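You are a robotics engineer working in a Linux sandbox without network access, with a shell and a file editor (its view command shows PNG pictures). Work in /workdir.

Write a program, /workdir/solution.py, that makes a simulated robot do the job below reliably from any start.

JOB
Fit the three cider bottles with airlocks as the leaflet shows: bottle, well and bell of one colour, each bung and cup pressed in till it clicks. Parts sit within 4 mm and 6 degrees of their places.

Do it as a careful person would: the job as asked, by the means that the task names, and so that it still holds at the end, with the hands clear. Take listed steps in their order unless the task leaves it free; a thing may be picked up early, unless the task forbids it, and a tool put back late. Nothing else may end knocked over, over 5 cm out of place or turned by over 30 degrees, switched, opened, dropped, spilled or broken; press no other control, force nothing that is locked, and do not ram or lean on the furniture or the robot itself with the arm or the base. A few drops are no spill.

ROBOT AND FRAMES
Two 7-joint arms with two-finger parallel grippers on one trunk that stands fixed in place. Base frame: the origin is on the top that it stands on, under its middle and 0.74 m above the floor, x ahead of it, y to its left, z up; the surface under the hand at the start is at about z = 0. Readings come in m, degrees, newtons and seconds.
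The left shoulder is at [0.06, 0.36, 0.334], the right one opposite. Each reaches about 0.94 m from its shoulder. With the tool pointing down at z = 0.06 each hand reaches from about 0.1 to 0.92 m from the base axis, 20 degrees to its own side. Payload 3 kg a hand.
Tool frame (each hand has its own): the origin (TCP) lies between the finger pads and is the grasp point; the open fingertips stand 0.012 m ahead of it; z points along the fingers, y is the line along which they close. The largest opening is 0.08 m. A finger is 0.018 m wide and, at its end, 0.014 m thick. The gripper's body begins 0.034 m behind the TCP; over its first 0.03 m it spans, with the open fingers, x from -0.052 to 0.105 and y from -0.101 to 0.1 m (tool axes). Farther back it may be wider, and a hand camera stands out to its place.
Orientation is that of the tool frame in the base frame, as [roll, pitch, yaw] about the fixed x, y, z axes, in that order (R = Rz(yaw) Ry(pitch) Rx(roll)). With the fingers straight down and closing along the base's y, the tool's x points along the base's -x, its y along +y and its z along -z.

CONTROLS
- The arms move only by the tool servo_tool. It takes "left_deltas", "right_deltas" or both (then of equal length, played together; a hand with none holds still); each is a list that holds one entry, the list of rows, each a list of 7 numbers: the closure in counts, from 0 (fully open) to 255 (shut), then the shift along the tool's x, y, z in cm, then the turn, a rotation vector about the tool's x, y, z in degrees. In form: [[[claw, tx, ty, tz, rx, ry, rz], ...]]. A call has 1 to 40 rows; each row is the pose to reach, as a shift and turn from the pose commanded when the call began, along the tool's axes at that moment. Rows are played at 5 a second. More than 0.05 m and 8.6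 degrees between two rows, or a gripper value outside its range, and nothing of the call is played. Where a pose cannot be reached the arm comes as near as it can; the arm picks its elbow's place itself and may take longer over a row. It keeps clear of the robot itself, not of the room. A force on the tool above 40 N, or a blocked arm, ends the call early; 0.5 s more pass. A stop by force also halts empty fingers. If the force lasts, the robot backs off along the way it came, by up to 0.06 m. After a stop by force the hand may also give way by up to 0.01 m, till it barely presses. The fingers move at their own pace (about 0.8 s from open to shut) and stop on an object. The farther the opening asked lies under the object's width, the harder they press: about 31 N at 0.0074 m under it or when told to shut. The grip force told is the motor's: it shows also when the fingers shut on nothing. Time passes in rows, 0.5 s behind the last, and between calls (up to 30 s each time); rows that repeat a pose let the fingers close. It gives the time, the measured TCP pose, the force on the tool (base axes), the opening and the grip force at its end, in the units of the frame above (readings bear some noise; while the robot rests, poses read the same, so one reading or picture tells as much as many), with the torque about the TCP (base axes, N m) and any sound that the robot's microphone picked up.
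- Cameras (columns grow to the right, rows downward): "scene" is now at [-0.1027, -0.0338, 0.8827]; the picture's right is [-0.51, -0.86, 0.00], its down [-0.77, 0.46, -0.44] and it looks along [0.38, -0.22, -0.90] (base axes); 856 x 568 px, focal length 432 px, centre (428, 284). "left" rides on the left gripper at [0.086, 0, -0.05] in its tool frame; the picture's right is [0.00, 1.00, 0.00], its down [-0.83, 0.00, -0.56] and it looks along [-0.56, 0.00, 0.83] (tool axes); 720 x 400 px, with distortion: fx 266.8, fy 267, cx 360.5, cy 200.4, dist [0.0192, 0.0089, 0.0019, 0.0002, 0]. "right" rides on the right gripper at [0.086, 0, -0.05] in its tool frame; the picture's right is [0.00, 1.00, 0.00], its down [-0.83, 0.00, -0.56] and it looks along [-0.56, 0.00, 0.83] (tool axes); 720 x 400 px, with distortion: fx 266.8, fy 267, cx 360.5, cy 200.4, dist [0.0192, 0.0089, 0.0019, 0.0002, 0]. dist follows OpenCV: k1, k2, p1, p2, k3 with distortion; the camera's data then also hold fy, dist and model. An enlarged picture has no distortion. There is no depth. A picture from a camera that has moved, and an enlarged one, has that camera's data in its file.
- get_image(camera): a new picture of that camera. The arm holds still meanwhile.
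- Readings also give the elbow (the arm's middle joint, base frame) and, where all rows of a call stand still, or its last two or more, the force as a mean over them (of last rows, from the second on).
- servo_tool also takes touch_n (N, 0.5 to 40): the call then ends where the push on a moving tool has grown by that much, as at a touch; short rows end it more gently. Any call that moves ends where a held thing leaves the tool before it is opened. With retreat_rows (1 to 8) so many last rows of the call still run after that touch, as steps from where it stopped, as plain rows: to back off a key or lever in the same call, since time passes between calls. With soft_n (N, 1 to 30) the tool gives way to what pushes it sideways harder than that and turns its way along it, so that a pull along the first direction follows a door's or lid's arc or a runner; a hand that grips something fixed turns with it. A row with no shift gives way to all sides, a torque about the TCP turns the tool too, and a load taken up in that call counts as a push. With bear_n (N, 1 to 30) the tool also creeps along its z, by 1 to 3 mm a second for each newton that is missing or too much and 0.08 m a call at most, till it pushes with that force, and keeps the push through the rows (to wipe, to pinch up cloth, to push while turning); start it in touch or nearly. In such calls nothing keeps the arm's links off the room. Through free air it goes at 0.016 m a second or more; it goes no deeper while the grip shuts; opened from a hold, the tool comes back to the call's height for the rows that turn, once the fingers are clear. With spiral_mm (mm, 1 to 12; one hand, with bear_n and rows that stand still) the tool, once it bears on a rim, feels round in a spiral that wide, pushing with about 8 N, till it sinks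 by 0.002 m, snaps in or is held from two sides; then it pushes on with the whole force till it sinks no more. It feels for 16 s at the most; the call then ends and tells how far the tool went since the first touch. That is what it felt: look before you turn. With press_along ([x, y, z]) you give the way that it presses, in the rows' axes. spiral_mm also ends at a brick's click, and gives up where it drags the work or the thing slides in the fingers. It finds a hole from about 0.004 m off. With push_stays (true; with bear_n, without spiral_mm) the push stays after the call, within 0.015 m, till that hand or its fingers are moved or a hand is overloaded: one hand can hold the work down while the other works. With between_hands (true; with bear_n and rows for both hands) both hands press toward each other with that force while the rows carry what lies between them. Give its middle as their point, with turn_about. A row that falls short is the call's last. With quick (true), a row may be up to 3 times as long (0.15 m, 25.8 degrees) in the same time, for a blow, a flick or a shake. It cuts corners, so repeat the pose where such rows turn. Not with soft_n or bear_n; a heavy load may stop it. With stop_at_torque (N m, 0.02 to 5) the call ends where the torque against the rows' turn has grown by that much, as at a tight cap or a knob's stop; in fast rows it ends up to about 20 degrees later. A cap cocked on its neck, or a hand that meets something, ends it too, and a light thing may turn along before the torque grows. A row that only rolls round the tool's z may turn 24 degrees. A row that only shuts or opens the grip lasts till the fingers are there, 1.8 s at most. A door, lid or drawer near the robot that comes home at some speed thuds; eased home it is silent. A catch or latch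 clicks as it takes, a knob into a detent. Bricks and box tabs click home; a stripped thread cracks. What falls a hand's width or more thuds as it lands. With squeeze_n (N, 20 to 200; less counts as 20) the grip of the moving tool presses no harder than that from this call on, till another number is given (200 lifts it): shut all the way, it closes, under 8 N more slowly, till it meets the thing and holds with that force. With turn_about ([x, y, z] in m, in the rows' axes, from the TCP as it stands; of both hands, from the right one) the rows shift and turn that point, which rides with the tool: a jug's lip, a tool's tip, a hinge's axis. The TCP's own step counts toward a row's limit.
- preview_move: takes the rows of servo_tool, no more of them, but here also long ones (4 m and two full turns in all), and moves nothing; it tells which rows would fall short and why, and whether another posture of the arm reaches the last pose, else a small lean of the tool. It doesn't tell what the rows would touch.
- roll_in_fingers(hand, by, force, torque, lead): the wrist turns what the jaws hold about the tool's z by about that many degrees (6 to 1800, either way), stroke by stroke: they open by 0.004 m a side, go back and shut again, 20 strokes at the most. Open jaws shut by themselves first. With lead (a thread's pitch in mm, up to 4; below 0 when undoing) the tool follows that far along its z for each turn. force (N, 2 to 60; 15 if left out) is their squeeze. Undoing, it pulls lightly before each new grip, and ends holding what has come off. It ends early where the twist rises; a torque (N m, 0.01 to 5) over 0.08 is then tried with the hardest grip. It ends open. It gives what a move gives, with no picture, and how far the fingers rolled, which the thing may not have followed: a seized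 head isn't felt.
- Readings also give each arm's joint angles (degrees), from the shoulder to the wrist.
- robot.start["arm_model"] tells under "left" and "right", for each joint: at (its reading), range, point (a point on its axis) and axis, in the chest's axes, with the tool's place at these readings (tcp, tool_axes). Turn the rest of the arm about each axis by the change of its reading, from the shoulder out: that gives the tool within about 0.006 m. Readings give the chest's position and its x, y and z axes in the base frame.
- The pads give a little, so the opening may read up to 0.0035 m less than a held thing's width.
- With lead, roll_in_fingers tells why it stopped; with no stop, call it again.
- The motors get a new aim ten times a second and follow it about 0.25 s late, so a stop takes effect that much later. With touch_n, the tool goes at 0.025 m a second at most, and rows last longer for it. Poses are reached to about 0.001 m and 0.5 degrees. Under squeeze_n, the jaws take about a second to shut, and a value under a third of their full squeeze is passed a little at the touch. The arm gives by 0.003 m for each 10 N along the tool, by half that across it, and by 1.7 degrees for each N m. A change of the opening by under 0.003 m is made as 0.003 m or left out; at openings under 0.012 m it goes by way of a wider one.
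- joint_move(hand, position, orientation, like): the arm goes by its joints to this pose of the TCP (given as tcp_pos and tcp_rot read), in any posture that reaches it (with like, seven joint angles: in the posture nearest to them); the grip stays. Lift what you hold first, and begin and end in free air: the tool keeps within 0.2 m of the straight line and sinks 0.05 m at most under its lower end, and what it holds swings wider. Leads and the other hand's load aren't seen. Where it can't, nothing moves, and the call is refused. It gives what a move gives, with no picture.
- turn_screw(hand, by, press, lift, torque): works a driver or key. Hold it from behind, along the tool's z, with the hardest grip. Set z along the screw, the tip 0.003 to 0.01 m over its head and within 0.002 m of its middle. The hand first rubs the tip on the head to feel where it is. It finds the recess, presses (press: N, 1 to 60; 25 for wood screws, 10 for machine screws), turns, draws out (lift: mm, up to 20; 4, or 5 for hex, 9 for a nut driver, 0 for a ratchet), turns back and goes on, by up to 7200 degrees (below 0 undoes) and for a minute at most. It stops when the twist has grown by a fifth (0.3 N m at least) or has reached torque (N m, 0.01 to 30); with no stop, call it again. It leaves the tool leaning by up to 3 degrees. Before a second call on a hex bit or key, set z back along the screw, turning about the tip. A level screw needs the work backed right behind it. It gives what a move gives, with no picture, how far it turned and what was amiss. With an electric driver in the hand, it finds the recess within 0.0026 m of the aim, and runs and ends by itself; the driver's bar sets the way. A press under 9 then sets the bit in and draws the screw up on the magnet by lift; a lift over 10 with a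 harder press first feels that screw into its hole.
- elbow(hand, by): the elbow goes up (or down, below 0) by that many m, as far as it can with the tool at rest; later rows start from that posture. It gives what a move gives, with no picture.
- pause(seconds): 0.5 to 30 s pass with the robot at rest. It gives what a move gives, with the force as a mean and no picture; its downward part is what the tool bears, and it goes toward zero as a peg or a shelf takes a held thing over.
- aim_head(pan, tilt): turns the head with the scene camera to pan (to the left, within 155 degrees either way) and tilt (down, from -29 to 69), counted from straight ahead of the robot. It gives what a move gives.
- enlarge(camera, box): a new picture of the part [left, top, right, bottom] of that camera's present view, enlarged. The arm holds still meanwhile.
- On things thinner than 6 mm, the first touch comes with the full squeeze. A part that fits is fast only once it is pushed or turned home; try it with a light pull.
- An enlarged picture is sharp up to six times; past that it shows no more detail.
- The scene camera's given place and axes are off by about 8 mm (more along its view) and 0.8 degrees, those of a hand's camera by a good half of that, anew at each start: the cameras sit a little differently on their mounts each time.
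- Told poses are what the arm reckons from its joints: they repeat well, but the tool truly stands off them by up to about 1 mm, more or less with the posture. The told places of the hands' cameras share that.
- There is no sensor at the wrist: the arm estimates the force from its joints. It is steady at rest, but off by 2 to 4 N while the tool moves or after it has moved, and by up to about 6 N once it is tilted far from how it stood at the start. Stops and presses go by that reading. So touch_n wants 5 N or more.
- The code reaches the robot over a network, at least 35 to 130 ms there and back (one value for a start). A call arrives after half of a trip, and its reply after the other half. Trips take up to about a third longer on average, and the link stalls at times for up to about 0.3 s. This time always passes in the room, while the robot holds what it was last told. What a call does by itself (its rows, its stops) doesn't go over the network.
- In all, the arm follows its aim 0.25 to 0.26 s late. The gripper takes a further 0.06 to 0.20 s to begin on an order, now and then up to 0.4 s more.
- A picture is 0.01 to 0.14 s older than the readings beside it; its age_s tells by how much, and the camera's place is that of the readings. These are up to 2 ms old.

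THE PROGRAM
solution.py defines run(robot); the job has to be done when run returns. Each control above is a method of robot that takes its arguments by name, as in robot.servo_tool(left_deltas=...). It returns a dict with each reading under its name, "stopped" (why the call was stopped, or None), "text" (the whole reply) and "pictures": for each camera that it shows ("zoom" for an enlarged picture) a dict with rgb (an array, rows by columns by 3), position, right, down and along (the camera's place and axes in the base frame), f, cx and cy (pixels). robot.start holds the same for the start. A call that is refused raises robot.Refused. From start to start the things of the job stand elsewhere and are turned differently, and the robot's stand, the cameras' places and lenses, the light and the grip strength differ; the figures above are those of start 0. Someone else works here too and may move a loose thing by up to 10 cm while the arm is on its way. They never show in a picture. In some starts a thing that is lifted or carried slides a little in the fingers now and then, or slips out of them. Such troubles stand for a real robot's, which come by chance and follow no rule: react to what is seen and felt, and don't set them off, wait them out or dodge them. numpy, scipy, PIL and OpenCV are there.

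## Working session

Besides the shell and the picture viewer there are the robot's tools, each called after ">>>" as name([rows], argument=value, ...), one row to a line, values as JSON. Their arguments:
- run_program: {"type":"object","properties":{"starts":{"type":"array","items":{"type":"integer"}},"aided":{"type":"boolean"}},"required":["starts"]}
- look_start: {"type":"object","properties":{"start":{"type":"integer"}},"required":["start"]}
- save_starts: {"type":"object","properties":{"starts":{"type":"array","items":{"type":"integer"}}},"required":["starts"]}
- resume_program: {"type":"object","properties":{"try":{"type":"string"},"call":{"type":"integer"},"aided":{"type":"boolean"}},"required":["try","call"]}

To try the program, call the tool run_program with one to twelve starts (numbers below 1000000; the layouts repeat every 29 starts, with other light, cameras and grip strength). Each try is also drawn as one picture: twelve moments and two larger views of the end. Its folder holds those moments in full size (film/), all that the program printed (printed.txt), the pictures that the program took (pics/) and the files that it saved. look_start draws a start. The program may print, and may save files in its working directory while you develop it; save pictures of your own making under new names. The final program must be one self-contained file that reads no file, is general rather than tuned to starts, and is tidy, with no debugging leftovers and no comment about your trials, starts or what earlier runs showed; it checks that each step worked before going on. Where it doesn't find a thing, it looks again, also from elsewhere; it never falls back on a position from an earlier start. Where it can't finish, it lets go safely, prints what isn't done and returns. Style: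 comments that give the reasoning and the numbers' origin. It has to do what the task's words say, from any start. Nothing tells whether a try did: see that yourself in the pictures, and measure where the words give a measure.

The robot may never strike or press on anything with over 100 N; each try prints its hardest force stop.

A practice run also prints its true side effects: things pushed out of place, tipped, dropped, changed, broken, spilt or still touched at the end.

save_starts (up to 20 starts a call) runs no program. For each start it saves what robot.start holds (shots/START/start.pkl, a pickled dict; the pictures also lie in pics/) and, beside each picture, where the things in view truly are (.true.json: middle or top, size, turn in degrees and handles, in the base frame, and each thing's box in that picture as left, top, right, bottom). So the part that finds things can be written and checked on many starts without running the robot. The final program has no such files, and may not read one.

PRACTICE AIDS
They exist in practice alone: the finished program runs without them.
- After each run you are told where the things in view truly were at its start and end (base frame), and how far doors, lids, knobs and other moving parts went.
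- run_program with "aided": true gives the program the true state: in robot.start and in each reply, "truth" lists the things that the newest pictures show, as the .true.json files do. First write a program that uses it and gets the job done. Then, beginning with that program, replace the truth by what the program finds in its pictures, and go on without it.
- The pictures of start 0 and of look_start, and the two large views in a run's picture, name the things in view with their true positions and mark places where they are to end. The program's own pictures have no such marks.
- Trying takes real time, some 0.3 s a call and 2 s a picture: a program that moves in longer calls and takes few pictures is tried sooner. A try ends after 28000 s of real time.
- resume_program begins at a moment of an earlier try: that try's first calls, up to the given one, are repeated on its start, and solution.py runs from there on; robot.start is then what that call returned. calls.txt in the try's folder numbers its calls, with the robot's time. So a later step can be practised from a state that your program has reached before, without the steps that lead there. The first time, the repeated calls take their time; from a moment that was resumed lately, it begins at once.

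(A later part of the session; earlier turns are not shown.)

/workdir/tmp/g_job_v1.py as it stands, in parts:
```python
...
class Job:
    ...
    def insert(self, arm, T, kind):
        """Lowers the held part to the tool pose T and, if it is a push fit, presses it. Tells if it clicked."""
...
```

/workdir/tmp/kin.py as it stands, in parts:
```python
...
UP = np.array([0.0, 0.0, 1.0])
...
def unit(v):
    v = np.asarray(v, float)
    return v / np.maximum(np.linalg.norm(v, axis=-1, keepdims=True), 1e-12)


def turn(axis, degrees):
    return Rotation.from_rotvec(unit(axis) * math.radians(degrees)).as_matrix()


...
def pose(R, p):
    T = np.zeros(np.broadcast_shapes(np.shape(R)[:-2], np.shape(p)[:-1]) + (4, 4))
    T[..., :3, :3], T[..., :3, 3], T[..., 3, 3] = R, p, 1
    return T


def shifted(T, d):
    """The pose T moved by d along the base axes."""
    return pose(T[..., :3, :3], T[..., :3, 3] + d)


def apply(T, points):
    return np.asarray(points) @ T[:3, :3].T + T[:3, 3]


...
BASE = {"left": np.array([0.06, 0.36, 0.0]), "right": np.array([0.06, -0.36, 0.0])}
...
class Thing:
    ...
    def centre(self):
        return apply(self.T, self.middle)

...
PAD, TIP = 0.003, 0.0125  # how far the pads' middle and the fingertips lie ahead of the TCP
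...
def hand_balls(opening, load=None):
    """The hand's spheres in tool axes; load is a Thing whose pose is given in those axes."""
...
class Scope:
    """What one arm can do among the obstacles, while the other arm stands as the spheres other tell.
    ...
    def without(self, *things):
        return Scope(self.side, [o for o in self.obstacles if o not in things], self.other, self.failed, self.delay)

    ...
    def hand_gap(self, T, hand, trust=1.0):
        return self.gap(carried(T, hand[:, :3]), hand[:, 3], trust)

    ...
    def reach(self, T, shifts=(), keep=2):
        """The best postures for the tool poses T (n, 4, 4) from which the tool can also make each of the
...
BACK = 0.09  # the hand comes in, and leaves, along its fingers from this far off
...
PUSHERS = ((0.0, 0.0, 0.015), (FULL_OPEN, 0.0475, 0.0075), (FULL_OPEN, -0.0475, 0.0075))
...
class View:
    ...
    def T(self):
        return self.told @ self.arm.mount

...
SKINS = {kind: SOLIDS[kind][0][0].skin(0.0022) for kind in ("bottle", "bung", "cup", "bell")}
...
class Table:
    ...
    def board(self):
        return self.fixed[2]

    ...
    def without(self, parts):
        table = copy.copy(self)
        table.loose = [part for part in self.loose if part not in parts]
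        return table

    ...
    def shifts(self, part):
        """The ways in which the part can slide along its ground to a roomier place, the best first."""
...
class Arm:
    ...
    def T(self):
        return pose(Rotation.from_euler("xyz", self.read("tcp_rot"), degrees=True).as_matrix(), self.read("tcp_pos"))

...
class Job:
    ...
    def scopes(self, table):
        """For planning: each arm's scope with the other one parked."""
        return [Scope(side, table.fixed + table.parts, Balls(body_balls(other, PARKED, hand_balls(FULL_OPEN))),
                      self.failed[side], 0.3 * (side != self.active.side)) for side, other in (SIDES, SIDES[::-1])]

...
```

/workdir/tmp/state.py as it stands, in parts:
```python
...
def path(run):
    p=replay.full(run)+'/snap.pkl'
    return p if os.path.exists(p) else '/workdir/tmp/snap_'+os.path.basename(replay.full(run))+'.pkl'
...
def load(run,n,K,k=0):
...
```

```bash
cd /workdir; sed -n 1,330p src/g_job.py
```

```text
# ---------------------------------------------------------------- the job
# Where things may stand while they are not yet seen: bottles anywhere, the leaflet at the far side.
SOLIDS["unseen"] = [at(Prism([(0, 0), (800, 0), (800, 270), (500, 270), (420, 170), (0, 170)], 2400))]
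UNSEEN = Thing("unseen", np.eye(4))
WHOLE = (0, 0, WIDTH, HEIGHT)
PRESS = 30  # N: more than the 25 N that a push fit may need, less than the 40 N at which the robot stops
# This near its seat, a part has found its hole: a push fit is then 6 mm in, a bottle 18 mm.
ENTERED = {"bottle": 0.012, "bung": 0.009, "cup": 0.009, "bell": 0.005}
AWKWARD = 7.0  # a move that costs more than this is made in two, by way of a free spot, if that can be done
DESPERATE = 12.0  # a move that costs this much is so cramped, or has failed so often, that a push may do better
# How a part may have shifted in the fingers: along the tool's x and z (m), and about its y (degrees).
SLIPS = ([(0.006 * math.cos(a), 0.006 * math.sin(a), 0) for a in np.arange(8) * math.pi / 4]
         + [(0.012, 0, 0), (-0.012, 0, 0), (0, 0.012, 0)] + [(0, 0, a) for a in (-40, -25, -12, 12, 25, 40)])


class Job:
    def __init__(self, robot):
        readings = dict(robot.start)
        self.robot, self.table = robot, None
        self.arms = {side: Arm(robot, side, readings) for side in SIDES}
        self.active = self.arms["left"]
        self.failed = {side: [] for side in SIDES}  # tool poses that have gone wrong
        self.passed = []  # places of parts near the rack that may stay there while the bottles go in

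    # ------------------------------------------------------------ moving about
    def other(self, arm):
        return self.arms[SIDES[1 - SIDES.index(arm.side)]]

    def scope(self, arm):
        other, table = self.other(arm), self.table
        things = table.fixed + table.parts if table else [*FEET, UNSEEN]
        if table and not arm.load:
            things += list(table.suspects().values()) + [UNSEEN] * (table.step == "bottle" and table.lacking())
        return Scope(arm.side, things, Balls(body_balls(other.side, other.q, other.hand)), self.failed[arm.side])

    def scopes(self, table):
        """For planning: each arm's scope with the other one parked."""
        return [Scope(side, table.fixed + table.parts, Balls(body_balls(other, PARKED, hand_balls(FULL_OPEN))),
                      self.failed[side], 0.3 * (side != self.active.side)) for side, other in (SIDES, SIDES[::-1])]

    def go(self, arm, *goals):
        """Takes the arm round the obstacles to the first of the postures to which there is a way, with a
        bottle that is upright kept so. Returns that posture's number."""
        upright = arm.load.axis if arm.load and arm.load.kind == "bottle" and not arm.carried.toppled else None
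        for number, goal in enumerate(goals):
            route = self.scope(arm).route(arm.q, goal, arm.hand, upright)
            if route:
                for posture in route:
                    arm.swing(posture)
                return number
        raise Trouble(f"no way is found for the {arm.side} arm")

    def park(self, arm):
        if travel(arm.q, PARKED) > 15:
            self.go(arm, PARKED)

    def use(self, arm):
        """Parks the other arm, so that this one has the table to itself."""
        self.park(self.other(arm))
        self.active = arm

    # ------------------------------------------------------------ looking
    def look(self, arm, box=WHOLE, depth=np.inf):
        """A view with the robot's own body blanked out, as far as that lies within depth of the camera."""
        body = np.concatenate([POST.balls] + [body_balls(a.side, a.q, hand_balls(a.opening))
                                              for a in self.arms.values()])
        near = np.linalg.norm(body[:, :3] - (arm.T @ CAMERA)[:3, 3], axis=1) - body[:, 3] < depth
        return View(arm.picture(box), arm, body[near])

    def look_at(self, arm, point, radius):
        return self.look(arm, arm.box_round(point, radius), np.linalg.norm(point - (arm.T @ CAMERA)[:3, 3]) + radius)

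    def aim_camera(self, arm, eye, target, roll=0, spread=30):
        """Brings the arm's camera to the eye, turned within spread of the roll. Tells whether it could."""
        self.use(arm)
        rolls, scope = roll + np.arange(-spread, spread + 1, 15), self.scope(arm)
        T = looking(eye, target, rolls)
        index, cost, (q,) = scope.reach(T)
        cost = cost + abs(rolls[index] - roll) / spread + travel(q, arm.q) / 150
        cost = cost + shortfall(scope.hand_gap(T, arm.hand)[index], 0.02, 0.04)
        if np.isfinite(cost).any():
            self.go(arm, *q[np.argsort(cost)[:min(3, np.isfinite(cost).sum())]])
        return np.isfinite(cost).any()

    def overlook(self, target, eye):
        """Views of the stretch of table round the target, by whichever arm can bring its camera to the eye."""
        for arm in sorted(self.arms.values(), key=lambda a: abs(BASE[a.side][1] - eye[1]) - 0.3 * (a is self.active)):
            if self.aim_camera(arm, eye, target, spread=90):
                return [self.look(arm), self.look_at(arm, target, 0.12)]
        return []

    def survey(self):
        """Finds the rack, sets both cameras by it, and finds everything else."""
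        left, right = self.arms.values()
        found = None
        for y in (0.05, 0.3, -0.2):
            if not found and self.aim_camera(left, [0.3, y, 0.58], [0.28, y, 0]):
                views = [self.look(left)]
                left.grey = right.grey = grey_of(views[0])
                found = find_wells(views[0], [0.3, y], (0.25, 0.6))
        if not found:
            raise Trouble("the rack is not to be seen")
        rack, colours = found
        middle = rack.centre
        # From 0.58 m up, two stands for each arm cover the table. Two more, turned a quarter either way above
        # the rack, tell a camera's shift on its mount from its turn.
        for arm, way in ((left, 1), (right, -1)):
            first = len(views)
            for x, y in ((0.24, middle[1] + 0.38 * way), (0.36, middle[1] + 0.13 * way)):
                if self.aim_camera(arm, [x, y, 0.58], [0.28, y, 0]):
                    views += [self.look(arm, box) for box in (WHOLE, (180, 0, 540, 200), (180, 100, 540, 300))]
                    arm.grey = grey_of(views[first])
            for roll in (-75, 75):
                if self.aim_camera(arm, middle + turn(UP, -roll) @ [0.06, 0, 0.34], middle, roll, 45):
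                    views.append(self.look_at(arm, middle, 0.17))
        rack = calibrate(rack, views)
        self.table = Table(rack, colours, *(self.spot_flat(find, rack, views) for find in (find_leaflet, find_board)))
        self.table.search(views, [0.3, middle[1]], (0.32, 0.64))

    def spot_flat(self, find, rack, views):
        """The leaflet or the board. While it is not found, views from other stands are added."""
        for stand in (None, (0.2, 0.0), (0.4, -0.3), (0.4, 0.3)):
            if stand:
                x, y = stand[0], rack.centre[1] + stand[1]
                views += self.overlook(np.array([0.37, y, 0]), np.array([x, y, 0.6]))
            thing, support = find([view for view in views if view.wide], rack)
            if support > 0.42:
                return fit(thing, views, (0.0012, 0.0007), STANDING)[0]
        raise Trouble("the leaflet or the board is not to be seen")

    def hunt(self, near, twist):
        """Looks for missing parts until they are found: on the seats and near the given place first, then along
        the foot of the leaflet, which hides pale cups from the survey, then over the whole table. Each place
        is seen from two sides, which the twist (degrees) turns from one hunt to the next."""
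        table = self.table
        if near is not None:
            self.recount(near)
        places = [] if near is None else [near * [1, 1, 0]]
        places += [apply(table.leaflet.T, [-0.12, y, 0]) for y in (0.1, -0.1)]
        places += [np.array([x, table.rack.centre[1] + y, 0]) for y in (-0.2, -0.5, 0.1, 0.4) for x in (0.4, 0.17)]
        for place in places:
            if table.missing():
                views = [view for offset in ([0.05, 0.07, 0.42], [0.02, -0.07, 0.46])
                         for view in self.overlook(place, place + turn(UP, twist) @ offset)]
                table.follow(views)
                table.search(views, place, (0.2, 0.3), upset=True)
        self.recount()

    def recount(self, near=None):
        """A part may have dropped onto a seat: onto one near where it was lost or, if it is nowhere else, onto any."""
        for colour, part in self.table.suspects().items():
            if colour in self.table.suspects() and (near is None or math.dist(near[:2], part.centre[:2]) < 0.06):
                self.table.seated[part.kind, colour] = part
                with contextlib.suppress(Trouble):
                    self.confirm(part.kind, colour)

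    def relocate(self, part, views, afresh=False):
        """Finds the part anew in close views, and puts what lies right beside it in its true place. It is
        enough that its lines are still where they were; afresh, other ways to lie are weighed even so."""
        table = self.table
        table.loose.remove(part)
        lines = np.concatenate([np.linspace(view.eye, part.centre, 12) for view in views])
        screens = [thing for thing in table.fixed + table.parts if thing.distance(lines).min() < part.size[0] / 2]
        found, support = refine(part, views, table.fixed, screens)
        shown, whole = (sum(len(Contour(part, view, others).points) for view in views) for others in (screens, ()))
        if shown < 0.35 * whole and not afresh:
            found = part  # so little of it shows from here that the earlier views tell more
        elif afresh or support < TRACKED[part.kind]:
            guesser = standing if part.kind == "bottle" else guesses
            other, score = table.identify(part.kind, part.colour, views, part.centre, guesser, found)
            if score > SURE[part.kind] and table.admits(other):
                found = other
            elif support < TRACKED[part.kind]:
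                raise Trouble(f"the {part} is no longer where it was", part.centre)
        for things, play in ((table.loose, 4), (table.fixed, 0.5)):
            for k, thing in enumerate(things):
                if thing.kind not in ("rack", "foot") and thing.distance(found.centre[None])[0] < 0.06:
                    seen, support = fit(thing, views, (0.0015, 0.0007), (0.002, 0.002, 0.0002, 0.1, 0.1, play), [found])
                    things[k] = seen if support > 0.4 else thing
        table.loose.append(found)
        return found

    def held(self, arm, view):
        """Measures how the part sits in the fingers, which squash a bung to their opening. It is taken to be
        about as it was grasped, unless the view bears out a slip clearly better: both a greater share of its
        lines and more of them, since a part that is guessed half out of sight gets a good share cheaply."""
        squash = np.clip((arm.opening + 0.001) / arm.hold.width, 0.75, 1) if arm.load.kind == "bung" else 1
        to_base = arm.T @ np.diag([1, squash, 1, 1])
        fits = []
        for x, z, degrees in [(0, 0, 0)] + SLIPS:
            guess = arm.load.moved(to_base @ nudged(arm.hold.T, np.array([x, 0, z, 0, math.radians(degrees), 0]), PAD * UP))
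            fits.append(fit(guess, [view], (0.002, 0.001, 0.0005), (0.0012, 0.0004, 0.0012, 0.7, 3, 0.7),
                            axes=arm.T[:3, :3]))
        evidence = [len(Contour(part, view).points) * (1.5 * support - 0.5) for part, support in fits]
        palm, least = apply(arm.T, PALM_BALLS[:, :3]), max(fits[0][1] + 0.08, HELD[arm.load.kind])
        slips = [k for k, (part, support) in enumerate(fits) if support > least and evidence[k] > evidence[0] + 15
                 and (part.distance(palm) - PALM_BALLS[:, 3]).min() > -0.003]
        T = np.linalg.inv(to_base) @ fits[max(slips, key=evidence.__getitem__, default=0)][0].T
        arm.load = arm.load.moved(swung(arm.hold.T, T[:3, 2], T[:3, 3]))
        if slips:
            arm.hold = arm.hold._replace(T=arm.load.T)

    def look_in_hand(self, arm, beyond=0.0):
        """Measures the held part in a view that reaches that far beyond its foot, and returns the view."""
        part = arm.carried
        view = self.look_at(arm, part.centre - part.axis * beyond / 2, (part.size[2] + beyond) / 2 + 0.015)
        self.held(arm, view)
        return view

    # ------------------------------------------------------------ picking up
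    def pick(self, arm, part, stance):
        """Closes in on the part, looking at it from three distances, since it may be moved meanwhile."""
        self.use(arm)
        arm.grip(stance.opening)
        self.go(arm, stance.back)
        T, views, entry = stance.T, [], arm.T
        try:
            for back, radius in ((BACK, 0.08), (0.035, 0.05), (0.0, 0.045)):
                if views:
                    arm.creep(shifted(T, -back * T[:3, 2]), TOUCH + 4 * (back > 0))
                views = views[-1:] + [self.look_at(arm, part.centre, radius + part.size[2] / 4)]
                before, part = part, self.relocate(part, views[-1:], afresh=len(views) == 1)
                if len(views) > 1 and np.linalg.norm(part.centre - before.centre) < 0.006:
                    part = self.relocate(part, views)
                T, opening = self.reaim(arm, part, stance.hold, T, 0.004 if back == 0 else 0.02)
                if back and abs(opening - arm.opening) > 0.004:
                    arm.grip(opening)
            if np.linalg.norm(T[:3, 3] - arm.T[:3, 3]) > 0.0015:
                arm.creep(T, TOUCH)
            if not arm.close_on(stance.hold):
                arm.grip(opening)
                raise Trouble(f"the fingers did not close on the {part} as they should")
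        except Trouble:
            arm.glide(shifted(arm.T, min((entry[:3, 3] - arm.T[:3, 3]) @ T[:3, 2], 0) * T[:3, 2]))
            raise
        self.table.loose.remove(part)
        # Along the line in which they close, the pads have set it as planned.
        T = np.linalg.inv(arm.T) @ part.T
        T[1] = stance.hold.T[1]
        arm.hold = stance.hold._replace(T=swung(stance.hold.T, T[:3, 2], T[:3, 3]))
        arm.load = part.moved(arm.hold.T)
        return part

    def reaim(self, arm, part, hold, T, allowed):
        """The grasp, and its opening, that is most like the tool pose T now that the part is seen better."""
        poses, cost, opening = picking(self.scope(arm).without(part), hold, part, 2)
        turns = np.degrees(Rotation.from_matrix(T[:3, :3].T @ poses[:, :3, :3]).magnitude())
        k = np.argmin(cost + turns / 6)
        if np.linalg.norm(poses[k, :3, 3] - T[:3, 3]) > allowed or turns[k] > 20 or np.isinf(cost[k]):
            raise Trouble(f"the {part} lies otherwise than planned for")
        return poses[k], opening[k]

    def shove(self, push):
        """Pushes a part out of a spot where no grasp fits, and finds it again."""
        arm, way = self.arms[push.side], unit(push.shift)
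        self.failed[arm.side].append(push.T)
        self.use(arm)
        arm.grip(push.opening)
        self.go(arm, push.back)
        part = self.relocate(push.part, [self.look_at(arm, push.part.centre, 0.09)], afresh=True)
        if np.linalg.norm(part.centre - push.part.centre) > 0.005:
            raise Trouble(f"the {part} lies otherwise than planned for")
        try:
            arm.creep(push.T, TOUCH)
            start = arm.T[:3, 3]
            self.table.loose.remove(part)
            arm.glide(shifted(push.T, push.shift), 0.003, touch_n=TOUCH)
            near = part.centre + arm.T[:3, 3] - start
            arm.glide(shifted(arm.T, -0.003 * way))
        finally:
            arm.glide(shifted(arm.T, -BACK * arm.T[:3, 2]), 0.01)
        self.hunt(near, 0)

    # ------------------------------------------------------------ putting down
    def carry(self, arm, goal):
        """Takes the held part to above the goal, in a stance that suits the way it now sits in the fingers."""
        scope, hold = self.scope(arm), arm.hold._replace(T=arm.load.T)
        options = stances(scope, hold, *placing(scope, hold, goal), goal.rise)
        options = sorted(options, key=lambda option: option.cost + travel(option.above, arm.q) / 250)[:6]
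        return options[self.go(arm, *(option.above for option in options))]

    def let_go(self, arm, opening):
        """Opens, and backs the hand off along its fingers. Returns the part as it was left."""
        part, arm.load = arm.carried, None
        arm.grip(opening)
        arm.glide(shifted(arm.T, -BACK * arm.T[:3, 2]), 0.015)
        return part

    def set_down(self, arm, goal):
        stance = self.carry(arm, goal)
        self.look_in_hand(arm)
        drop = lowest(arm.carried) - lowest(arm.load.moved(stance.T @ stance.hold.T))
        T = shifted(stance.T, (arm.T[2, 3] - drop - stance.T[2, 3]) * UP)
        arm.creep(shifted(T, 0.02 * UP))
        arm.glide(shifted(T, -0.002 * UP), 0.003, touch_n=TOUCH)
        if arm.T[2, 3] - T[2, 3] > 0.014:
            raise Trouble(f"the {arm.load} meets something before it is down")
        part = self.let_go(arm, stance.opening + 0.006)
        self.table.loose.append(part)
        self.relocate(part, [self.look_at(arm, part.centre, 0.08)], afresh=True)

    def put_away(self, arm, origin):
        """Frees the hand after a mishap: the part goes to a free spot, or back to the pose origin."""
        part = arm.carried
        free = self.table.free_spots(part, [arm.side])
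        goals = [rest_goal(part, spot, tilts) for tilts in SET_DOWN[part.kind] for spot in free]
        for goal in goals + [Goal(spun(origin), LIFT[part.kind], None)]:
            try:
                return self.set_down(arm, goal)
            except Trouble:
                if not arm.load:
                    raise
        # With no way to anywhere, it is lowered where it is till it rests on something.
        for drop in np.diff(np.r_[0:lowest(arm.carried):0.1, lowest(arm.carried)]):
            if arm.rise(-drop, 0.003, touch_n=TOUCH)["stopped"]:
                break
        raise Trouble(f"the {part} had to be left where it was", self.let_go(arm, arm.hold.width + 0.012).centre)

    # ------------------------------------------------------------ fitting
    def line_up(self, arm, colour):
        """Brings the held part to just above its seat and returns the tool pose that seats it; or None if the
        part has turned so far in the fingers that the hand needs another stance. Part and base are
        measured in one picture, so that most of the camera's error drops out."""
        table, kind = self.table, arm.load.kind
        for clear in (0.01, 0.006):
            view = self.look_in_hand(arm, 0.05)
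            base = table.seat(kind, colour)[1]
            if base:
                seen, support = table.measure(base.kind, colour, [view], arm.carried)
                table.seated[base.kind, colour] = seen if support > 0.3 else base
```

```bash
cd /workdir; sed -n 331,620p src/g_job.py; cat tmp/w6.py
```

```text
            if angle_between(arm.carried.axis, UP) > 8:
                return None
            T = aligned(arm.T, arm.load.T, table.seat(kind, colour)[0])
            arm.creep(shifted(T, (DEPTHS[kind] + clear) * UP))
        return T

    def enter(self, arm, T):
        """Lowers the held part toward the tool pose T till it bears, and feels round for the hole if it has
        met the rim. Tells whether it is in."""
        height, entered = T[2, 3], ENTERED[arm.load.kind]
        for feel in (False, True):
            if feel:
                arm.stay(bear_n=10, spiral_mm=5, press_along=(arm.T[:3, :3].T @ -UP).tolist())
                T = shifted(arm.T, (height - arm.T[2, 3]) * UP)
            arm.glide(shifted(T, -0.005 * UP), 0.003, touch_n=TOUCH)
            # A touch may be no more than a rub on the way in, which a gentle push overcomes.
            if entered - 0.001 < arm.T[2, 3] - height < 0.018:
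                arm.press(11, height + entered - 0.002)
            if arm.T[2, 3] - height < entered:
                return True
        return False

    def seat(self, arm, colour):
        """Fits the held part at the well of that colour, in up to three tries."""
        table, kind, clicks = self.table, arm.load.kind, arm.clicks
        for _ in range(3):
            stance = self.carry(arm, table.goal(kind, colour))
            hover, T = arm.T[2, 3], self.line_up(arm, colour)
            if T is not None and self.enter(arm, T):
                break
            arm.rise(hover - arm.T[2, 3])
        else:
            self.failed[arm.side].append(stance.T)
            raise Trouble(f"the {arm.load} does not find its hole")
        if kind in PUSH_FITS and arm.clicks == clicks:
            arm.press(PRESS, T[2, 3] - 0.005)
        table.seated[kind, colour] = self.let_go(arm, max(stance.opening, arm.hold.width + 0.012))
        part = table.seated[kind, colour]
        self.confirm(kind, colour, [self.look_at(arm, part.centre, part.radius + 0.02)], arm.clicks > clicks)

    def proud(self, kind, colour, views, clicked=False):
        """By how much a fitted part stands proud of its seat, or None if the views do not show it there. It is
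        sought over the seat and where the hand left it. After a click, a fainter picture will do."""
        table = self.table
        seat, left = table.seat(kind, colour)[0][:3, 3], table.seated[kind, colour].T[:3, 3]
        fits = [table.measure(kind, colour, views, foot=[x, y, seat[2] + height]) + (height,)
                for x, y, _ in (seat, left) for height in np.arange(0, DEPTHS[kind] + 0.001, 0.005)]
        part, support, _ = max(fits, key=lambda found: found[1] + 0.08 * (found[2] == 0))
        if support < (0.3 if clicked else PRESENT[kind]) or part.colour and colour_match(part, views, []) < 0.4:
            return None
        table.seated[kind, colour] = part
        return part.T[2, 3] - seat[2]

    def side_views(self, target, bearing=0):
        """Views of the stacks from the robot's side and slantwise from above, where nothing hides them."""
        for azimuth, (radius, height) in itertools.product((0, 35, -35), ((0.17, 0.17), (0.12, 0.25))):
            eye = target + turn(UP, bearing + azimuth) @ [-radius, 0, height]
            for arm in (self.active, self.other(self.active)):
                if self.aim_camera(arm, eye, target, spread=180):
                    return [self.look_at(arm, target, radius) for radius in (0.16, 0.08)]
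        return []

    def sight(self, kind, colour, views, clicked):
        """What proud tells from the views or, while that raises a doubt, from up to three other sides."""
        readings = [self.proud(kind, colour, views, clicked)] if views else []
        for bearing in (0, 45, -45):
            if not any(proud is not None and proud < 0.003 for proud in readings):
                views = self.side_views(self.table.seated[kind, colour].centre, bearing)
                readings.append(self.proud(kind, colour, views, clicked))
        return min((proud for proud in readings if proud is not None), default=None)

    def confirm(self, kind, colour, views=(), clicked=False):
        """Makes sure by eye that the part sits on its seat. A push fit that has not clicked is pressed from
        above. What still is not home counts as loose again."""
        table, proud, home = self.table, None, False
        try:
            proud = self.sight(kind, colour, views, clicked)
            if proud is not None and kind in PUSH_FITS and not clicked:
                proud, clicked = None, self.press_home(kind, colour)
                proud = self.sight(kind, colour, (), clicked)
            home = proud is not None and proud < (0.002 if kind in PUSH_FITS and not clicked else 0.004)
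        finally:
            part = table.seated[kind, colour]
            if not home:
                del table.seated[kind, colour]
                table.loose += [] if proud is None else [part]
        if not home:
            raise Trouble(f"the {part} does not sit on its seat", part.centre)

    def press_home(self, kind, colour):
        """Presses a part down with the fingertips, 18 mm apart so that they bear on a bung's top as well as
        on a cup's rim. Tells whether it clicked."""
        part, seat = self.table.seated[kind, colour], self.table.seat(kind, colour)[0]
        hold = Hold(pose(turn([0, 1, 0], 180), (part.size[2] + TIP) * UP), 0.018, 0)
        options = []
        for scope in self.scopes(self.table):
            scope = scope.without(part)
            options += [(stance.cost + scope.delay, scope.side, stance)
                        for stance in stances(scope, hold, *picking(scope, hold, part), 0.02)]
        if not options:
            return False
        _, side, stance = min(options, key=lambda option: option[0])
        arm = self.arms[side]
        self.use(arm)
        arm.grip(hold.width)
        self.go(arm, stance.back)
        clicks, floor = arm.clicks, stance.T[2, 3] - (part.T[2, 3] - seat[2, 3]) - 0.004
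        arm.creep(shifted(stance.T, 0.012 * UP))
        arm.rise(floor - arm.T[2, 3], 0.003, touch_n=TOUCH)
        arm.press(PRESS, floor)
        felt = arm.T[2, 3] > floor + 0.0005
        arm.rise(BACK)
        if not felt and arm.clicks == clicks:
            raise Trouble(f"no {kind} is felt on its seat", part.centre)
        return arm.clicks > clicks

    def transfer(self, move, colour=None):
        """Picks a part and fits it at the well of that colour or, with no colour, sets it down at its goal."""
        arm = self.arms[move.side]
        try:
            part = self.pick(arm, move.part, move.pick)
        except Trouble:
            self.failed[arm.side].append(move.pick.T)
            raise
        try:
            arm.rise(LIFT[part.kind])
            self.look_in_hand(arm)
            if colour:
                self.seat(arm, colour)
            else:
                self.set_down(arm, move.goal)
        except Trouble:
            if arm.load:
                self.failed[arm.side].append(move.pick.T)
                arm.rise(0.04)
                self.put_away(arm, part.T)
            raise

    # ------------------------------------------------------------ deciding what to do next
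    def direct_move(self, table, part, colours, bound=np.inf):
        """The best move of the part to its seat at one of those wells, and that well's colour."""
        best, grasps = (None, None), Grasps(self.scopes(table), part, HOLDS)
        for colour in [colour for colour in colours if part.colour in (None, colour)]:
            move = grasps.best_move(table.goal(part.kind, colour), bound)
            if move:
                best, bound = (move, colour), move.cost
        return best

    def prospect(self, part, T):
        """What it will cost to seat the part from the pose T when its turn comes."""
        table = self.table.foreseen(part, T)
        colours = [colour for colour in table.vacant(part.kind) if part.colour in (None, colour)]
        move, _ = self.direct_move(table, table.loose[-1], colours[-1:], 2 * AWKWARD)
        return move.cost if move else np.inf

    def move_aside(self, part):
        """The best move of the part to a free spot, from which it can be seated well; and both costs summed.
        If it can hardly be grasped at all, that is a push."""
        best, bound, grasps = None, np.inf, Grasps(self.scopes(self.table), part, ALL_HOLDS)
        for spot in self.table.free_spots(part):
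            for tilts in SET_DOWN[part.kind]:
                move = grasps.best_move(rest_goal(part, spot, tilts), bound - 1.5)
                if move:
                    cost = move.cost + min(self.prospect(part, move.place.T @ move.place.hold.T), 3 * AWKWARD)
                    if cost < bound:
                        best, bound = move, cost
            if best and bound < best.cost + 3:
                break
        if part.kind != "bottle" and not (best and best.cost < DESPERATE):
            skin = apply(part.T, SKINS[part.kind])
            pushes = (best_push(self.scopes(self.table), part, skin, shift) for shift in self.table.shifts(part)[:12])
            push = min(itertools.islice(filter(None, pushes), 3), key=lambda found: found.cost, default=None)
            if push and push.cost + DESPERATE - 4 < (best.cost if best else np.inf):
                return push, push.cost + DESPERATE
        return best, bound

    def make_room(self, part):
        """A move of the neighbour that keeps the hands from the part, or None."""
        table = self.table
        near = sorted((p for p in table.loose if p is not part), key=lambda p: p.distance(part.centre[None])[0])[:4]
        for count in range(len(near) + 1):
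            if Grasps(self.scopes(table.without(near[:count])), part, ALL_HOLDS).exist():
                return next((move for move, _ in map(self.move_aside, near[:count][::-1]) if move), None)
        return None

    def clear_rack(self):
        """A move of a part that lies in a well or would be walled in by the bottles, or None."""
        table = self.table
        room = {part: min(table.room(part, colour) for colour in table.vacant("bottle"))
                for part in table.loose if part.kind != "bottle"}
        for part in sorted(room, key=room.get):
            in_well = room[part] < 0.006
            if in_well or all(np.linalg.norm(part.centre - place) > 0.01 for place in self.passed):
                later = np.inf if in_well else self.prospect(part, part.T)
                move, cost = self.move_aside(part) if later > AWKWARD - 2 else (None, np.inf)
                if move and cost - move.cost < later - 2:
                    return move
                move = later > 2 * AWKWARD and self.make_room(part)
                if move:
                    return move
                if in_well:
                    raise self.doubt([part], f"no way is found to take the {part} out of the rack")
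                self.passed.append(part.centre)
        return None

    def next_move(self, kind):
        """The move that seats one more part of that kind, and its well's colour; or a move toward that."""
        table = self.table
        move = kind == "bottle" and self.clear_rack()
        if move:
            return move, None
        parts, colours = [p for p in table.loose if p.kind == kind], table.vacant(kind)
        parts = [p for p in parts if p.toppled] or parts  # it may lie in the way of the others
        # A cup is held from the side, and the middle bottle is best reached while its neighbours are bare.
        if kind == "cup" and table.colours[1] in colours:
            colours = [table.colours[1]]
        best = None, None
        for part in parts:
            found = self.direct_move(table, part, colours, best[0].cost if best[0] else np.inf)
            best = found if found[0] else best
        if best[0] and best[0].cost < AWKWARD:
            return best
        move, cost = min(map(self.move_aside, parts), key=lambda found: found[1])
        if best[0] and not cost < best[0].cost + 2:
            return best
        move = move or next(filter(None, map(self.make_room, parts)), None)
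        if not move:
            raise self.doubt(parts, f"no way is found to take a {kind}")
        return move, None

    def doubt(self, parts, text):
        """The parts may have been seen wrongly: forgets them, so that they are looked for anew."""
        self.table.loose = [part for part in self.table.loose if part not in parts]
        return Trouble(text, parts[0].centre)

    def inspect(self):
        """Looks over the finished stacks. A bell is the one part that a knock could have taken off its seat."""
        table = self.table
        views = self.side_views(table.seat("bell", table.colours[1])[0][:3, 3])[:1]
        for colour in COLOURS:
            self.confirm("bell", colour, views)

    def work(self):
        """Goes through the leaflet's steps. Each mishap is met by looking and planning anew, and the number
        of moves is bounded at several times the twelve that the job takes."""
        near, sought, troubles = None, [], 0
        for _ in range(60):
            try:
                if not self.table:
                    self.survey()
                table = self.table
                if not table.step:
                    return self.inspect()
                if table.missing() != sought or table.lacking():
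                    self.hunt(near, 50 * troubles)
                    sought = table.missing()
                if table.lacking():
                    troubles += 4  # a hunt in vain takes as long as several other mishaps
                    raise Trouble(f"a {table.step} is not to be found", near)
                if table.step:
                    move, colour = self.next_move(table.step)
                    self.shove(move) if isinstance(move, Push) else self.transfer(move, colour)
            except Trouble as trouble:
                print(f"Trying anew: {trouble}.")
                near, troubles = trouble.near, troubles + 1
                if troubles > 25:
                    break
        return None

    def run(self):
        self.work()
        for arm in (self.active, self.other(self.active)):
            try:
                self.park(arm)
            except Trouble as trouble:
                print(f"Not parked: {trouble}.")
        undone = [f"{kind} at the {colour} well" for kind in ORDER for colour in COLOURS
                  if not self.table or colour in self.table.vacant(kind)]
        print(f"Not done: {', '.join(undone)}." if undone else "All three bottles are fitted with their airlocks.")
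"""dry run of the decisions from a run's first snapshot"""
import sys,time,io,contextlib; sys.path.insert(0,'/workdir/tmp')
import kin as K, numpy as np, state, t35
from kin import *
np.set_printoptions(precision=3,suppress=True)
def dry(t,name):
    t0=time.time(); j=t35.J(t); n=0
    try:
        for kind in K.ORDER:
            while any(p.kind==kind for p in t.loose):
                m,c=j.next_move(kind); n+=1
                if isinstance(m,Push):
                    j.line+=f' PUSH {m.part.kind}@{m.part.centre[:2]}by{m.shift[:2]}{m.side}:{m.cost:.1f}w{m.opening}'; t.loose.remove(m.part); t.loose.append(m.part.moved(shifted(m.part.T,m.shift*.85)))
                else: j.transfer(m,c)
                if n>28: raise Trouble('endless')
            for c in K.COLOURS: t.seated.setdefault((kind,c),K.Thing(kind,t.seat(kind,c)[0]))
    except K.Trouble as e: j.line+=f' !!{e} {e.near}'
    print(name,'%.0fs'%(time.time()-t0),'aside',j.n,j.line,flush=True)
if __name__=='__main__':
  for a in sys.argv[1:]:
    if '_' in a:
        with contextlib.redirect_stdout(io.StringIO()): t=state.load(a,0,K).table
    else: t=t35.layout(int(a))
    dry(t,a)
```

```bash
cd /workdir; sed -n 200,450p src/e_search.py
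```

```text
def rest_goal(part, spot, tilts):
    """The goal of setting the part down at the spot with one of the tilts, facing any way."""
    poses = []
    for tilt, yaw in itertools.product(tilts, range(0, 360, 20)):
        for flip in (0, 180) if tilt else (0,):
            R = turn(UP, yaw) @ turn([0, 1, 0], tilt) @ turn(UP, flip)
            T = pose(R, spot - R @ part.middle)
            poses.append(shifted(T, (spot[2] + 0.0005 - lowest(part.moved(T))) * UP))
    return Goal(np.array(poses), 0.07, None)


def refine(part, views, things, others=()):
    """Fits a part freely, and again as it would rest on the table or the wood. The pictures tell height and
    tilt less well than that, so the second fit is taken unless they clearly speak against it."""
    if part.kind == "bottle" and not part.toppled:
        return fit(part, views, (0.002, 0.001, 0.0007), STANDING, others)
    free, support = fit(part, views, (0.002, 0.0012, 0.0007), (0.005, 0.005, 0.005, 15, 15, 15), others)
    tilt = angle_between(UP, free.axis)
    rest = tilted(free, min(RESTS[part.kind], key=lambda t: abs(t - tilt)))
    under = [thing.kind for thing in things if thing.distance(rest.centre[None] * [1, 1, 0] + 0.007 * UP)[0] < 0]
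    drop = (RACK_TOP if "rack" in under else BOARD_TOP if "board" in under else 0) - lowest(rest)
    if angle_between(rest.axis, free.axis) < 22 and abs(drop) < 0.012:
        rest, rest_support = fit(rest.moved(shifted(rest.T, drop * UP)), views, (0.002, 0.0012, 0.0007),
                                 (0.005, 0.005, 0.0003, 0.2, 0.2, 15), others)
        if rest_support > 0.95 * support:
            return rest, max(support, rest_support)
    return free, support


def standing(bottle, views, spot, hiders):
    """The one guess for a bottle that stands at the spot."""
    return [fit(bottle, views, (0.008, 0.004), STANDING)[0]]


def fallen(bottle, views, spot, hiders):
    """The few likeliest ways in which a bottle may lie, or lean on something, at a spot of its colour. That may
    be anywhere along its body, as the cider can have the colour of the label."""
    found = []
    for R, height in itertools.product(TURNS[(AXES[:, 2] < 0.9) & (AXES[:, 2] > -0.4)], (0.025, 0.05, 0.075, 0.1)):
        guess = bottle.moved(pose(R, spot - height * R[:, 2]))
        guess = guess.moved(shifted(guess.T, (0.004 - lowest(guess)) * UP))
        guess = fit(guess, views[:2], (0.006, 0.003), (0.01, 0.01, 0.004, 8, 8, 8))[0]
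        if guess.toppled and lowest(guess) > -0.01:
            found.append(fit(guess, views[:2], (0.0015,), (0.004, 0.004, 0.004, 3, 3, 3)))
    return [guess for guess, _ in sorted(found, key=lambda f: -f[1])[:6]]


def steady(part, things):
    """Whether the part could stay as it is: its weight lies over the points at which it touches the table or the
    things. The bounds allow for the 3 to 8 mm by which a fit from afar may be off."""
    skin = apply(part.T, SKINS[part.kind])
    gap = np.min([skin[:, 2]] + [thing.distance(skin) for thing in things
                                 if thing.distance(part.centre[None])[0] < part.radius + 0.01], 0)
    if abs(gap.min()) > 0.009:
        return False
    support = cv2.convexHull(np.float32(1000 * skin[gap < max(gap.min(), 0) + 0.004, :2]))
    return cv2.pointPolygonTest(support, (1000 * skin.mean(0)[:2]).tolist(), True) > -6


def colour_match(part, views, hiders):
    """How well the part accounts for the colours in the views, from 0 to 1."""
    if part.kind == "bottle":
        return np.clip(4 * label_at(part.colour, views, apply(part.T, [LABEL * UP]), part.axis)[0], 0, 1)
    return max(silhouette_scores(part, part.T[None, :3, :3], part.centre[None, None], views, hiders)[0, 0], 0) ** 0.5


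def clash(a, b):
    """Whether two parts claim the same room."""
    cores = [apply(p.T, np.outer(np.linspace(0.3, 0.85, 5) * p.size[2], UP)) for p in (a, b)]
    return cdist(*cores).min() < 0.3 * (a.size[0] + b.size[0])


PARTS = [(kind, colour) for kind in ("bottle", "bell") for colour in COLOURS] + [("bung", None), ("cup", None)] * 3
# Scores that count as a find: about midway between what a part gets and what its look-alikes do.
SURE = {"bottle": 0.47, "bell": 0.3, "bung": 0.3, "cup": 0.2}

# The share of its lines that a close view bears out while a part is still in its place.
TRACKED = {"bottle": 0.45, "bell": 0.45, "bung": 0.45, "cup": 0.4}
# The share of a held part's lines that a good fit finds; the glass and the clear plastic show fewer.
HELD = {"bottle": 0.5, "bell": 0.5, "bung": 0.5, "cup": 0.35}
# The share that tells a part on its seat from what the stack's other lines give by chance.
PRESENT = {"bottle": 0.42, "bell": 0.55, "bung": 0.55, "cup": 0.55}


class Table:
    """What is known of the things on the table."""

    def __init__(self, rack, colours, leaflet, board):
        self.rack, self.colours, self.fixed = rack, colours, [rack, leaflet, board, *FEET]
        self.loose = []
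        self.seated = {}  # by kind and by the colour of the well

    @property
    def leaflet(self):
        return self.fixed[1]

    @property
    def board(self):
        return self.fixed[2]

    @property
    def parts(self):
        return self.loose + list(self.seated.values())

    def missing(self):
        names = list(PARTS)
        for part in self.parts:
            names.remove((part.kind, part.colour))
        return names

    @property
    def step(self):
        """The kind of part whose turn it is, or None when all are fitted."""
        return next((kind for kind in ORDER if self.vacant(kind)), None)

    def lacking(self):
        """Whether the step cannot go on: none of its parts is in sight, or a bottle may stand unseen in the way."""
        if self.step == "bottle":
            return any(kind == "bottle" for kind, _ in self.missing())
        return self.step and all(part.kind != self.step for part in self.loose)

    def suspects(self):
        """By the colour of the well: the missing parts of this step, on the seats that they may have dropped onto."""
        kind = self.step
        parts = {colour: Thing(kind, self.seat(kind, colour)[0], None if kind in PUSH_FITS else colour)
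                 for colour in (self.vacant(kind) if kind else ())}
        return {colour: part for colour, part in parts.items() if (kind, part.colour) in self.missing()}

    def hiders(self):
        return self.fixed + [part for part in self.parts if part.kind == "bottle"]

    def admits(self, part):
        """Whether there is room for the part where it seems to be. A well can pass for the label of a bottle,
        but that bottle would stand in the wood."""
        skin = apply(part.T, SKINS[part.kind])
        sunk = any((wood.distance(skin) < -0.003).mean() > 0.02 for wood in (self.rack, self.board))
        return not (sunk and part.kind == "bottle") and not any(clash(part, other) for other in self.parts)

    def follow(self, views):
        """The leaflet and the board stand loose, and a falling part may have pushed them."""
        for thing in (self.leaflet, self.board):
            pushed, support = fit(thing, views, (0.01, 0.005, 0.0025, 0.0012), STANDING)
            if support > max(0.55, fit(thing, views, (0.0012,), STANDING)[1] + 0.2):
                self.fixed[self.fixed.index(thing)] = pushed

    def identify(self, kind, colour, views, spot, guesser, known=None):
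        """The part as it most likely lies at the spot, and how well the views bear that out (0 to 1).
        known is how it lay when last seen, which gets the benefit of the doubt."""
        views, hiders, best = best_views(views, spot, 0.03, 4), self.hiders(), (None, 0.0)
        part = Thing(kind, pose(np.eye(3), spot * [1, 1, 0]), colour)
        for guess in guesser(part, views, spot, hiders) + [known] * bool(known) if views else ():
            part, support = refine(guess, views, self.fixed)
            score = support * colour_match(part, views, hiders) * (1.15 if guess is known else 1)
            score *= 1 if steady(part, self.fixed + self.parts) else 0.5
            best = max(best, (part, score), key=lambda found: found[1])
        return best

    def search(self, views, centre, half, upset=False):
        """Looks in the views for the missing parts, within half (along x and y) of the centre; with upset, for
        toppled bottles too."""
        wide = [view for view in views if view.wide]
        for kind, colour in dict.fromkeys(self.missing()):
            leads = [(spot, standing) for spot in label_spots(colour, wide, centre, half)] if kind == "bottle" else []
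            if kind != "bottle" or upset:
                leads += [(spot, fallen if kind == "bottle" else guesses)
                          for spot in spots(kind, colour, wide, centre, half, self.hiders())]
            found = [self.identify(kind, colour, views, *lead) for lead in leads]
            for part, score in sorted(found, key=lambda f: -f[1]):
                if score > SURE[kind] and (kind, colour) in self.missing() and self.admits(part):
                    self.loose.append(part)

    def well(self, colour):
        """The middle of that well's floor."""
        return apply(self.rack.T, [0, (self.colours.index(colour) - 1) * WELL_PITCH, RACK_TOP])

    def seat(self, kind, colour):
        """The pose that a part of that kind has to take at the well of that colour, and the part under it."""
        if kind == "bottle":
            return pose(np.eye(3), self.well(colour)), None
        under = ORDER[ORDER.index(kind) - 1]
        base = self.seated.get((under, colour)) or Thing(under, self.seat(under, colour)[0])
        # What is home stands upright, at a height that follows from the sizes.
        height = self.seat(under, colour)[0][2, 3] + base.size[2] - DEPTHS[kind]
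        return pose(np.eye(3), [*apply(base.T, base.size[2] * UP)[:2], height]), base

    def measure(self, kind, colour, views, held=None, foot=None):
        """Fits a part that is taken to sit on its seat, or to have its foot where given; the other seated parts
        and a held one may hide some of it. A bottle has 2 mm of play in its well, but stands flat there."""
        others = [self.rack] + [p for name, p in self.seated.items() if name != (kind, colour)] + [held] * bool(held)
        part = self.seated[kind, colour]
        leeway = (0.0015, 0.0015, 0.0003, 0.2, 0.2, 1) if kind == "bottle" else (0.0012, 0.0012, 0.001, 0.7, 0.7, 1)
        foot = [*part.T[:2, 3], self.seat(kind, colour)[0][2, 3]] if foot is None else foot
        return fit(part.moved(pose(np.eye(3), foot)), views, (0.0015, 0.001, 0.0005), leeway, others)

    def vacant(self, kind):
        """The wells at which a part of that kind is still to be fitted."""
        return [colour for colour in COLOURS if (kind, colour) not in self.seated]

    def room(self, part, colour):
        """How far the part lies from where the bottle of that colour is to stand."""
        return Thing("bottle", self.seat("bottle", colour)[0]).distance(apply(part.T, SKINS[part.kind])).min()

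    def without(self, parts):
        table = copy.copy(self)
        table.loose = [part for part in self.loose if part not in parts]
        return table

    def goal(self, kind, colour):
        T, base = self.seat(kind, colour)
        return Goal(spun(T, 15), DEPTHS[kind] + HOVER, base)

    def foreseen(self, part, T):
        """The table as it will be once the steps before the part's are done, with the part at the pose T."""
        step = ORDER.index(part.kind)
        table = self.without([p for p in self.loose if p is part or ORDER.index(p.kind) < step])
        table.loose.append(part.moved(T))
        table.seated = {(kind, colour): Thing(kind, self.seat(kind, colour)[0])
                        for kind in ORDER[:step] for colour in COLOURS} | self.seated
        return table

    def elbow_room(self, part, points):
        """For each other thing, and each bottle as it is to stand: how far the points lie from it, as a share of
        what a hand needs to take a part there every way."""
        things = self.fixed + self.parts + [Thing("bottle", self.seat("bottle", colour)[0]) for colour in COLOURS]
        return np.array([POST.distance(points) / 0.13] + [thing.distance(points) / (0.13 if thing.size[2] > 0.1 else 0.075)
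                                                          for thing in things if thing is not part])

    def shifts(self, part):
        """The ways in which the part can slide along its ground to a roomier place, the best first."""
        skin, found = apply(part.T, SKINS[part.kind][::4]), []
        things = [thing for thing in self.fixed + self.parts + [POST] if thing is not part]
        least = [min(thing.distance(skin).min(), 0) - 0.002 for thing in things]
        for way in ring_of(90, 48):
            for k in range(1, 12):
                if any(thing.distance(skin + 0.01 * k * way).min() < d for thing, d in zip(things, least)):
                    break
                found += [0.01 * k * way] * (k in (3, 5, 8, 11))
        found = np.array([np.zeros(3)] + found)
        crowding = (np.maximum(1 - self.elbow_room(part, part.centre + found), 0) ** 2).sum(0)
        return [found[k] for k in np.argsort(crowding) if crowding[k] < crowding[0] - 0.05]

    def free_spots(self, part, sides=SIDES):
        """Places for those arms to set a part down, the best first: roomy now and once the bottles are in, and
        near the rack. The bounds keep them within the stretch of table that the parts are laid out on."""
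        points = grid([0.32, self.rack.centre[1], 0.03], (0.16, 0.54), 0.01)
        room = self.elbow_room(part, points.reshape(-1, 3)).min(0).reshape(points.shape[:2])
        score = np.minimum(room, 1) - 0.6 * np.linalg.norm(points - self.rack.centre, axis=-1) - 9 * (room < 0.55)
        # An arm reaches 0.92 m with its fingers down, and about 0.75 m whichever way they point.
        found = {spot for side in sides
                 for spot in peaks(score - 9 * (np.linalg.norm(points - BASE[side], axis=-1) > 0.75), 8, 5, -1)}
        return [points[spot] * [1, 1, 0] for spot in sorted(found, key=lambda spot: -score[spot])]
```

```bash
cd /workdir; cat > tmp/w7.py <<'EOF'
import sys,time,io,contextlib; sys.path.insert(0,'/workdir/tmp')
import kin as K, numpy as np, state, t35
from kin import *
np.set_printoptions(precision=3,suppress=True,linewidth=150)
for a in sys.argv[1:]:
    with contextlib.redirect_stdout(io.StringIO()): t=state.load(a,0,K).table
    j=t35.J(t)
    print(a,'board',t.board.centre, t.board.T[:2,0])
    for p in t.loose:
        if p.kind=='bung' and np.linalg.norm(p.centre[:2]-BASE['right'][:2])<0.14:
            print(p,p.centre,p.axis)
            for q in t.loose:
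                if q is not p and np.linalg.norm(q.centre-p.centre)<0.15: print('   near',q,q.centre,q.axis)
            sh=t.shifts(p); print(len(sh)); print(np.array(sh)[:20,:2].T)
EOF
export OMP_NUM_THREADS=1 OPENBLAS_NUM_THREADS=1; python3 tmp/w7.py 027_start301 026_start291
```

```text
027_start301 board [ 0.321 -0.388  0.015] [0.998 0.066]
bung [ 0.184 -0.355  0.014] [0.519 0.743 0.423]
   near cup [ 0.25  -0.23   0.019] [ 0.991 -0.133 -0.   ]
33
[[-0.014 -0.021 -0.007 -0.019 -0.01  -0.028 -0.013 -0.015 -0.011 -0.018 -0.    -0.008 -0.015 -0.025 -0.018 -0.011 -0.019 -0.021 -0.021 -0.031]
 [-0.109 -0.077 -0.05  -0.046 -0.079 -0.106 -0.048 -0.026 -0.028  0.024 -0.11  -0.029  0.026 -0.043 -0.024  0.028  0.046 -0.021  0.021 -0.074]]
026_start291 board [ 0.318 -0.265  0.015] [ 1.    -0.004]
bung [ 0.173 -0.336  0.016] [0. 0. 1.]
   near cup [ 0.163 -0.267  0.019] [ 0.97  -0.242  0.   ]
26
[[ 0.042  0.028  0.014 -0.    -0.014 -0.     0.031  0.01  -0.01   0.021 -0.021 -0.007 -0.    -0.013 -0.004 -0.019 -0.    -0.008  0.007 -0.011]
 [-0.102 -0.106 -0.109 -0.11  -0.109 -0.08  -0.074 -0.079 -0.079 -0.077 -0.077 -0.05  -0.05  -0.048 -0.03  -0.046 -0.03  -0.029 -0.05  -0.028]]
```

```bash
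cd /workdir; cat > tmp/w8.py <<'EOF'
import sys,time,io,contextlib; sys.path.insert(0,'/workdir/tmp')
import kin as K, numpy as np, state, t35
from kin import *
np.set_printoptions(precision=3,suppress=True,linewidth=150)
L = np.array([turn(turn(UP, way) @ [1, 0, 0], lean) @ turn(UP, yaw) @ turn([1, 0, 0], 180)
                  for lean in (0, 12, 24, 36,45,54,63,72) for way in range(0, 360 if lean else 1, 15) for yaw in range(0, 360, 15)])
for a in sys.argv[1:]:
    with contextlib.redirect_stdout(io.StringIO()): t=state.load(a,0,K).table
    j=t35.J(t); scopes=j.scopes(t)
    p=[p for p in t.loose if p.kind=='bung' and np.linalg.norm(p.centre[:2]-BASE['right'][:2])<0.14][0]
    skin=apply(p.T,SKINS['bung'])
    room=Scope(None,scopes[0].obstacles,None)
    for shift in [s for s in t.shifts(p) if 0.04<np.linalg.norm(s)<0.09][:10]:
        way=unit(shift)
        for (opening,y,half) in PUSHERS[:2]:
          for h in (0.008,0.014,0.02):
           for aside in (0,0.007,-0.007):
            tip = skin.mean(0) + way * (((skin - skin.mean(0)) @ way).min() - half - 0.007)+aside*np.cross(UP,way)
            R=L
            T = pose(R, [*tip[:2], skin[:, 2].min() + h] - R @ [0, y, TIP])
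            ns=[]
            for share, back in ((0, 0), (0.5, 0), (1, 0), (0.25, 0), (0.75, 0), (0, 0.02), (0, 0.05), (1, 0.04)):
                r = room.without(p) if share else room
                g=r.hand_gap(shifted(T, share * shift - back * T[:, :3, 2]), hand_balls(opening), 2) if len(T) else np.zeros(0)
                T=T[g>0.001]; ns.append(len(T))
            if len(T):
                out=[]
                for sc in scopes:
                    index,effort,_=sc.without(p).reach(T[:300],[-BACK*T[:300,:3,2],shift])
                    if len(index):
                        k=index[np.argmin(effort)]; out.append((sc.side,len(index),round(effort.min(),1),'z',T[k,:3,2],'y.way',round(T[k,:3,1]@way,2)))
                if out: print(a,shift[:2],opening,h,aside,ns[-1],out,flush=True)
EOF
export OMP_NUM_THREADS=1 OPENBLAS_NUM_THREADS=1; (timeout 500 python3 tmp/w8.py 027_start301 > tmp/o1.txt &  timeout 500 python3 tmp/w8.py 026_start291 > tmp/o2.txt; wait); wc -l tmp/o1.txt tmp/o2.txt; sed 's/np.float64//g;s/array//g' tmp/o1.txt | head -30;  sed 's/np.float64//g;s/array//g' tmp/o2.txt | head -30
```

```text
  2 tmp/o1.txt
  1 tmp/o2.txt
  3 total
027_start301 [-0.007 -0.05 ] 0.08 0.02 0 4 [('left', 6, (0.8), 'z', ([-0.701, -0.405, -0.588]), 'y.way', (-0.86)), ('right', 4, (0.4), 'z', ([-0.701, -0.405, -0.588]), 'y.way', (-0.86))]
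027_start301 [-0.   -0.08] 0.08 0.02 0.007 8 [('left', 1, (2.9), 'z', ([-0.5  , -0.5  , -0.707]), 'y.way', (-0.81))]
026_start291 [-0.013 -0.048] 0.08 0.02 0.007 2 [('left', 1, (2.9), 'z', ([-0.568, -0.152, -0.809]), 'y.way', (-0.73)), ('right', 2, (2.2), 'z', ([-0.568, -0.152, -0.809]), 'y.way', (-0.73))]
```

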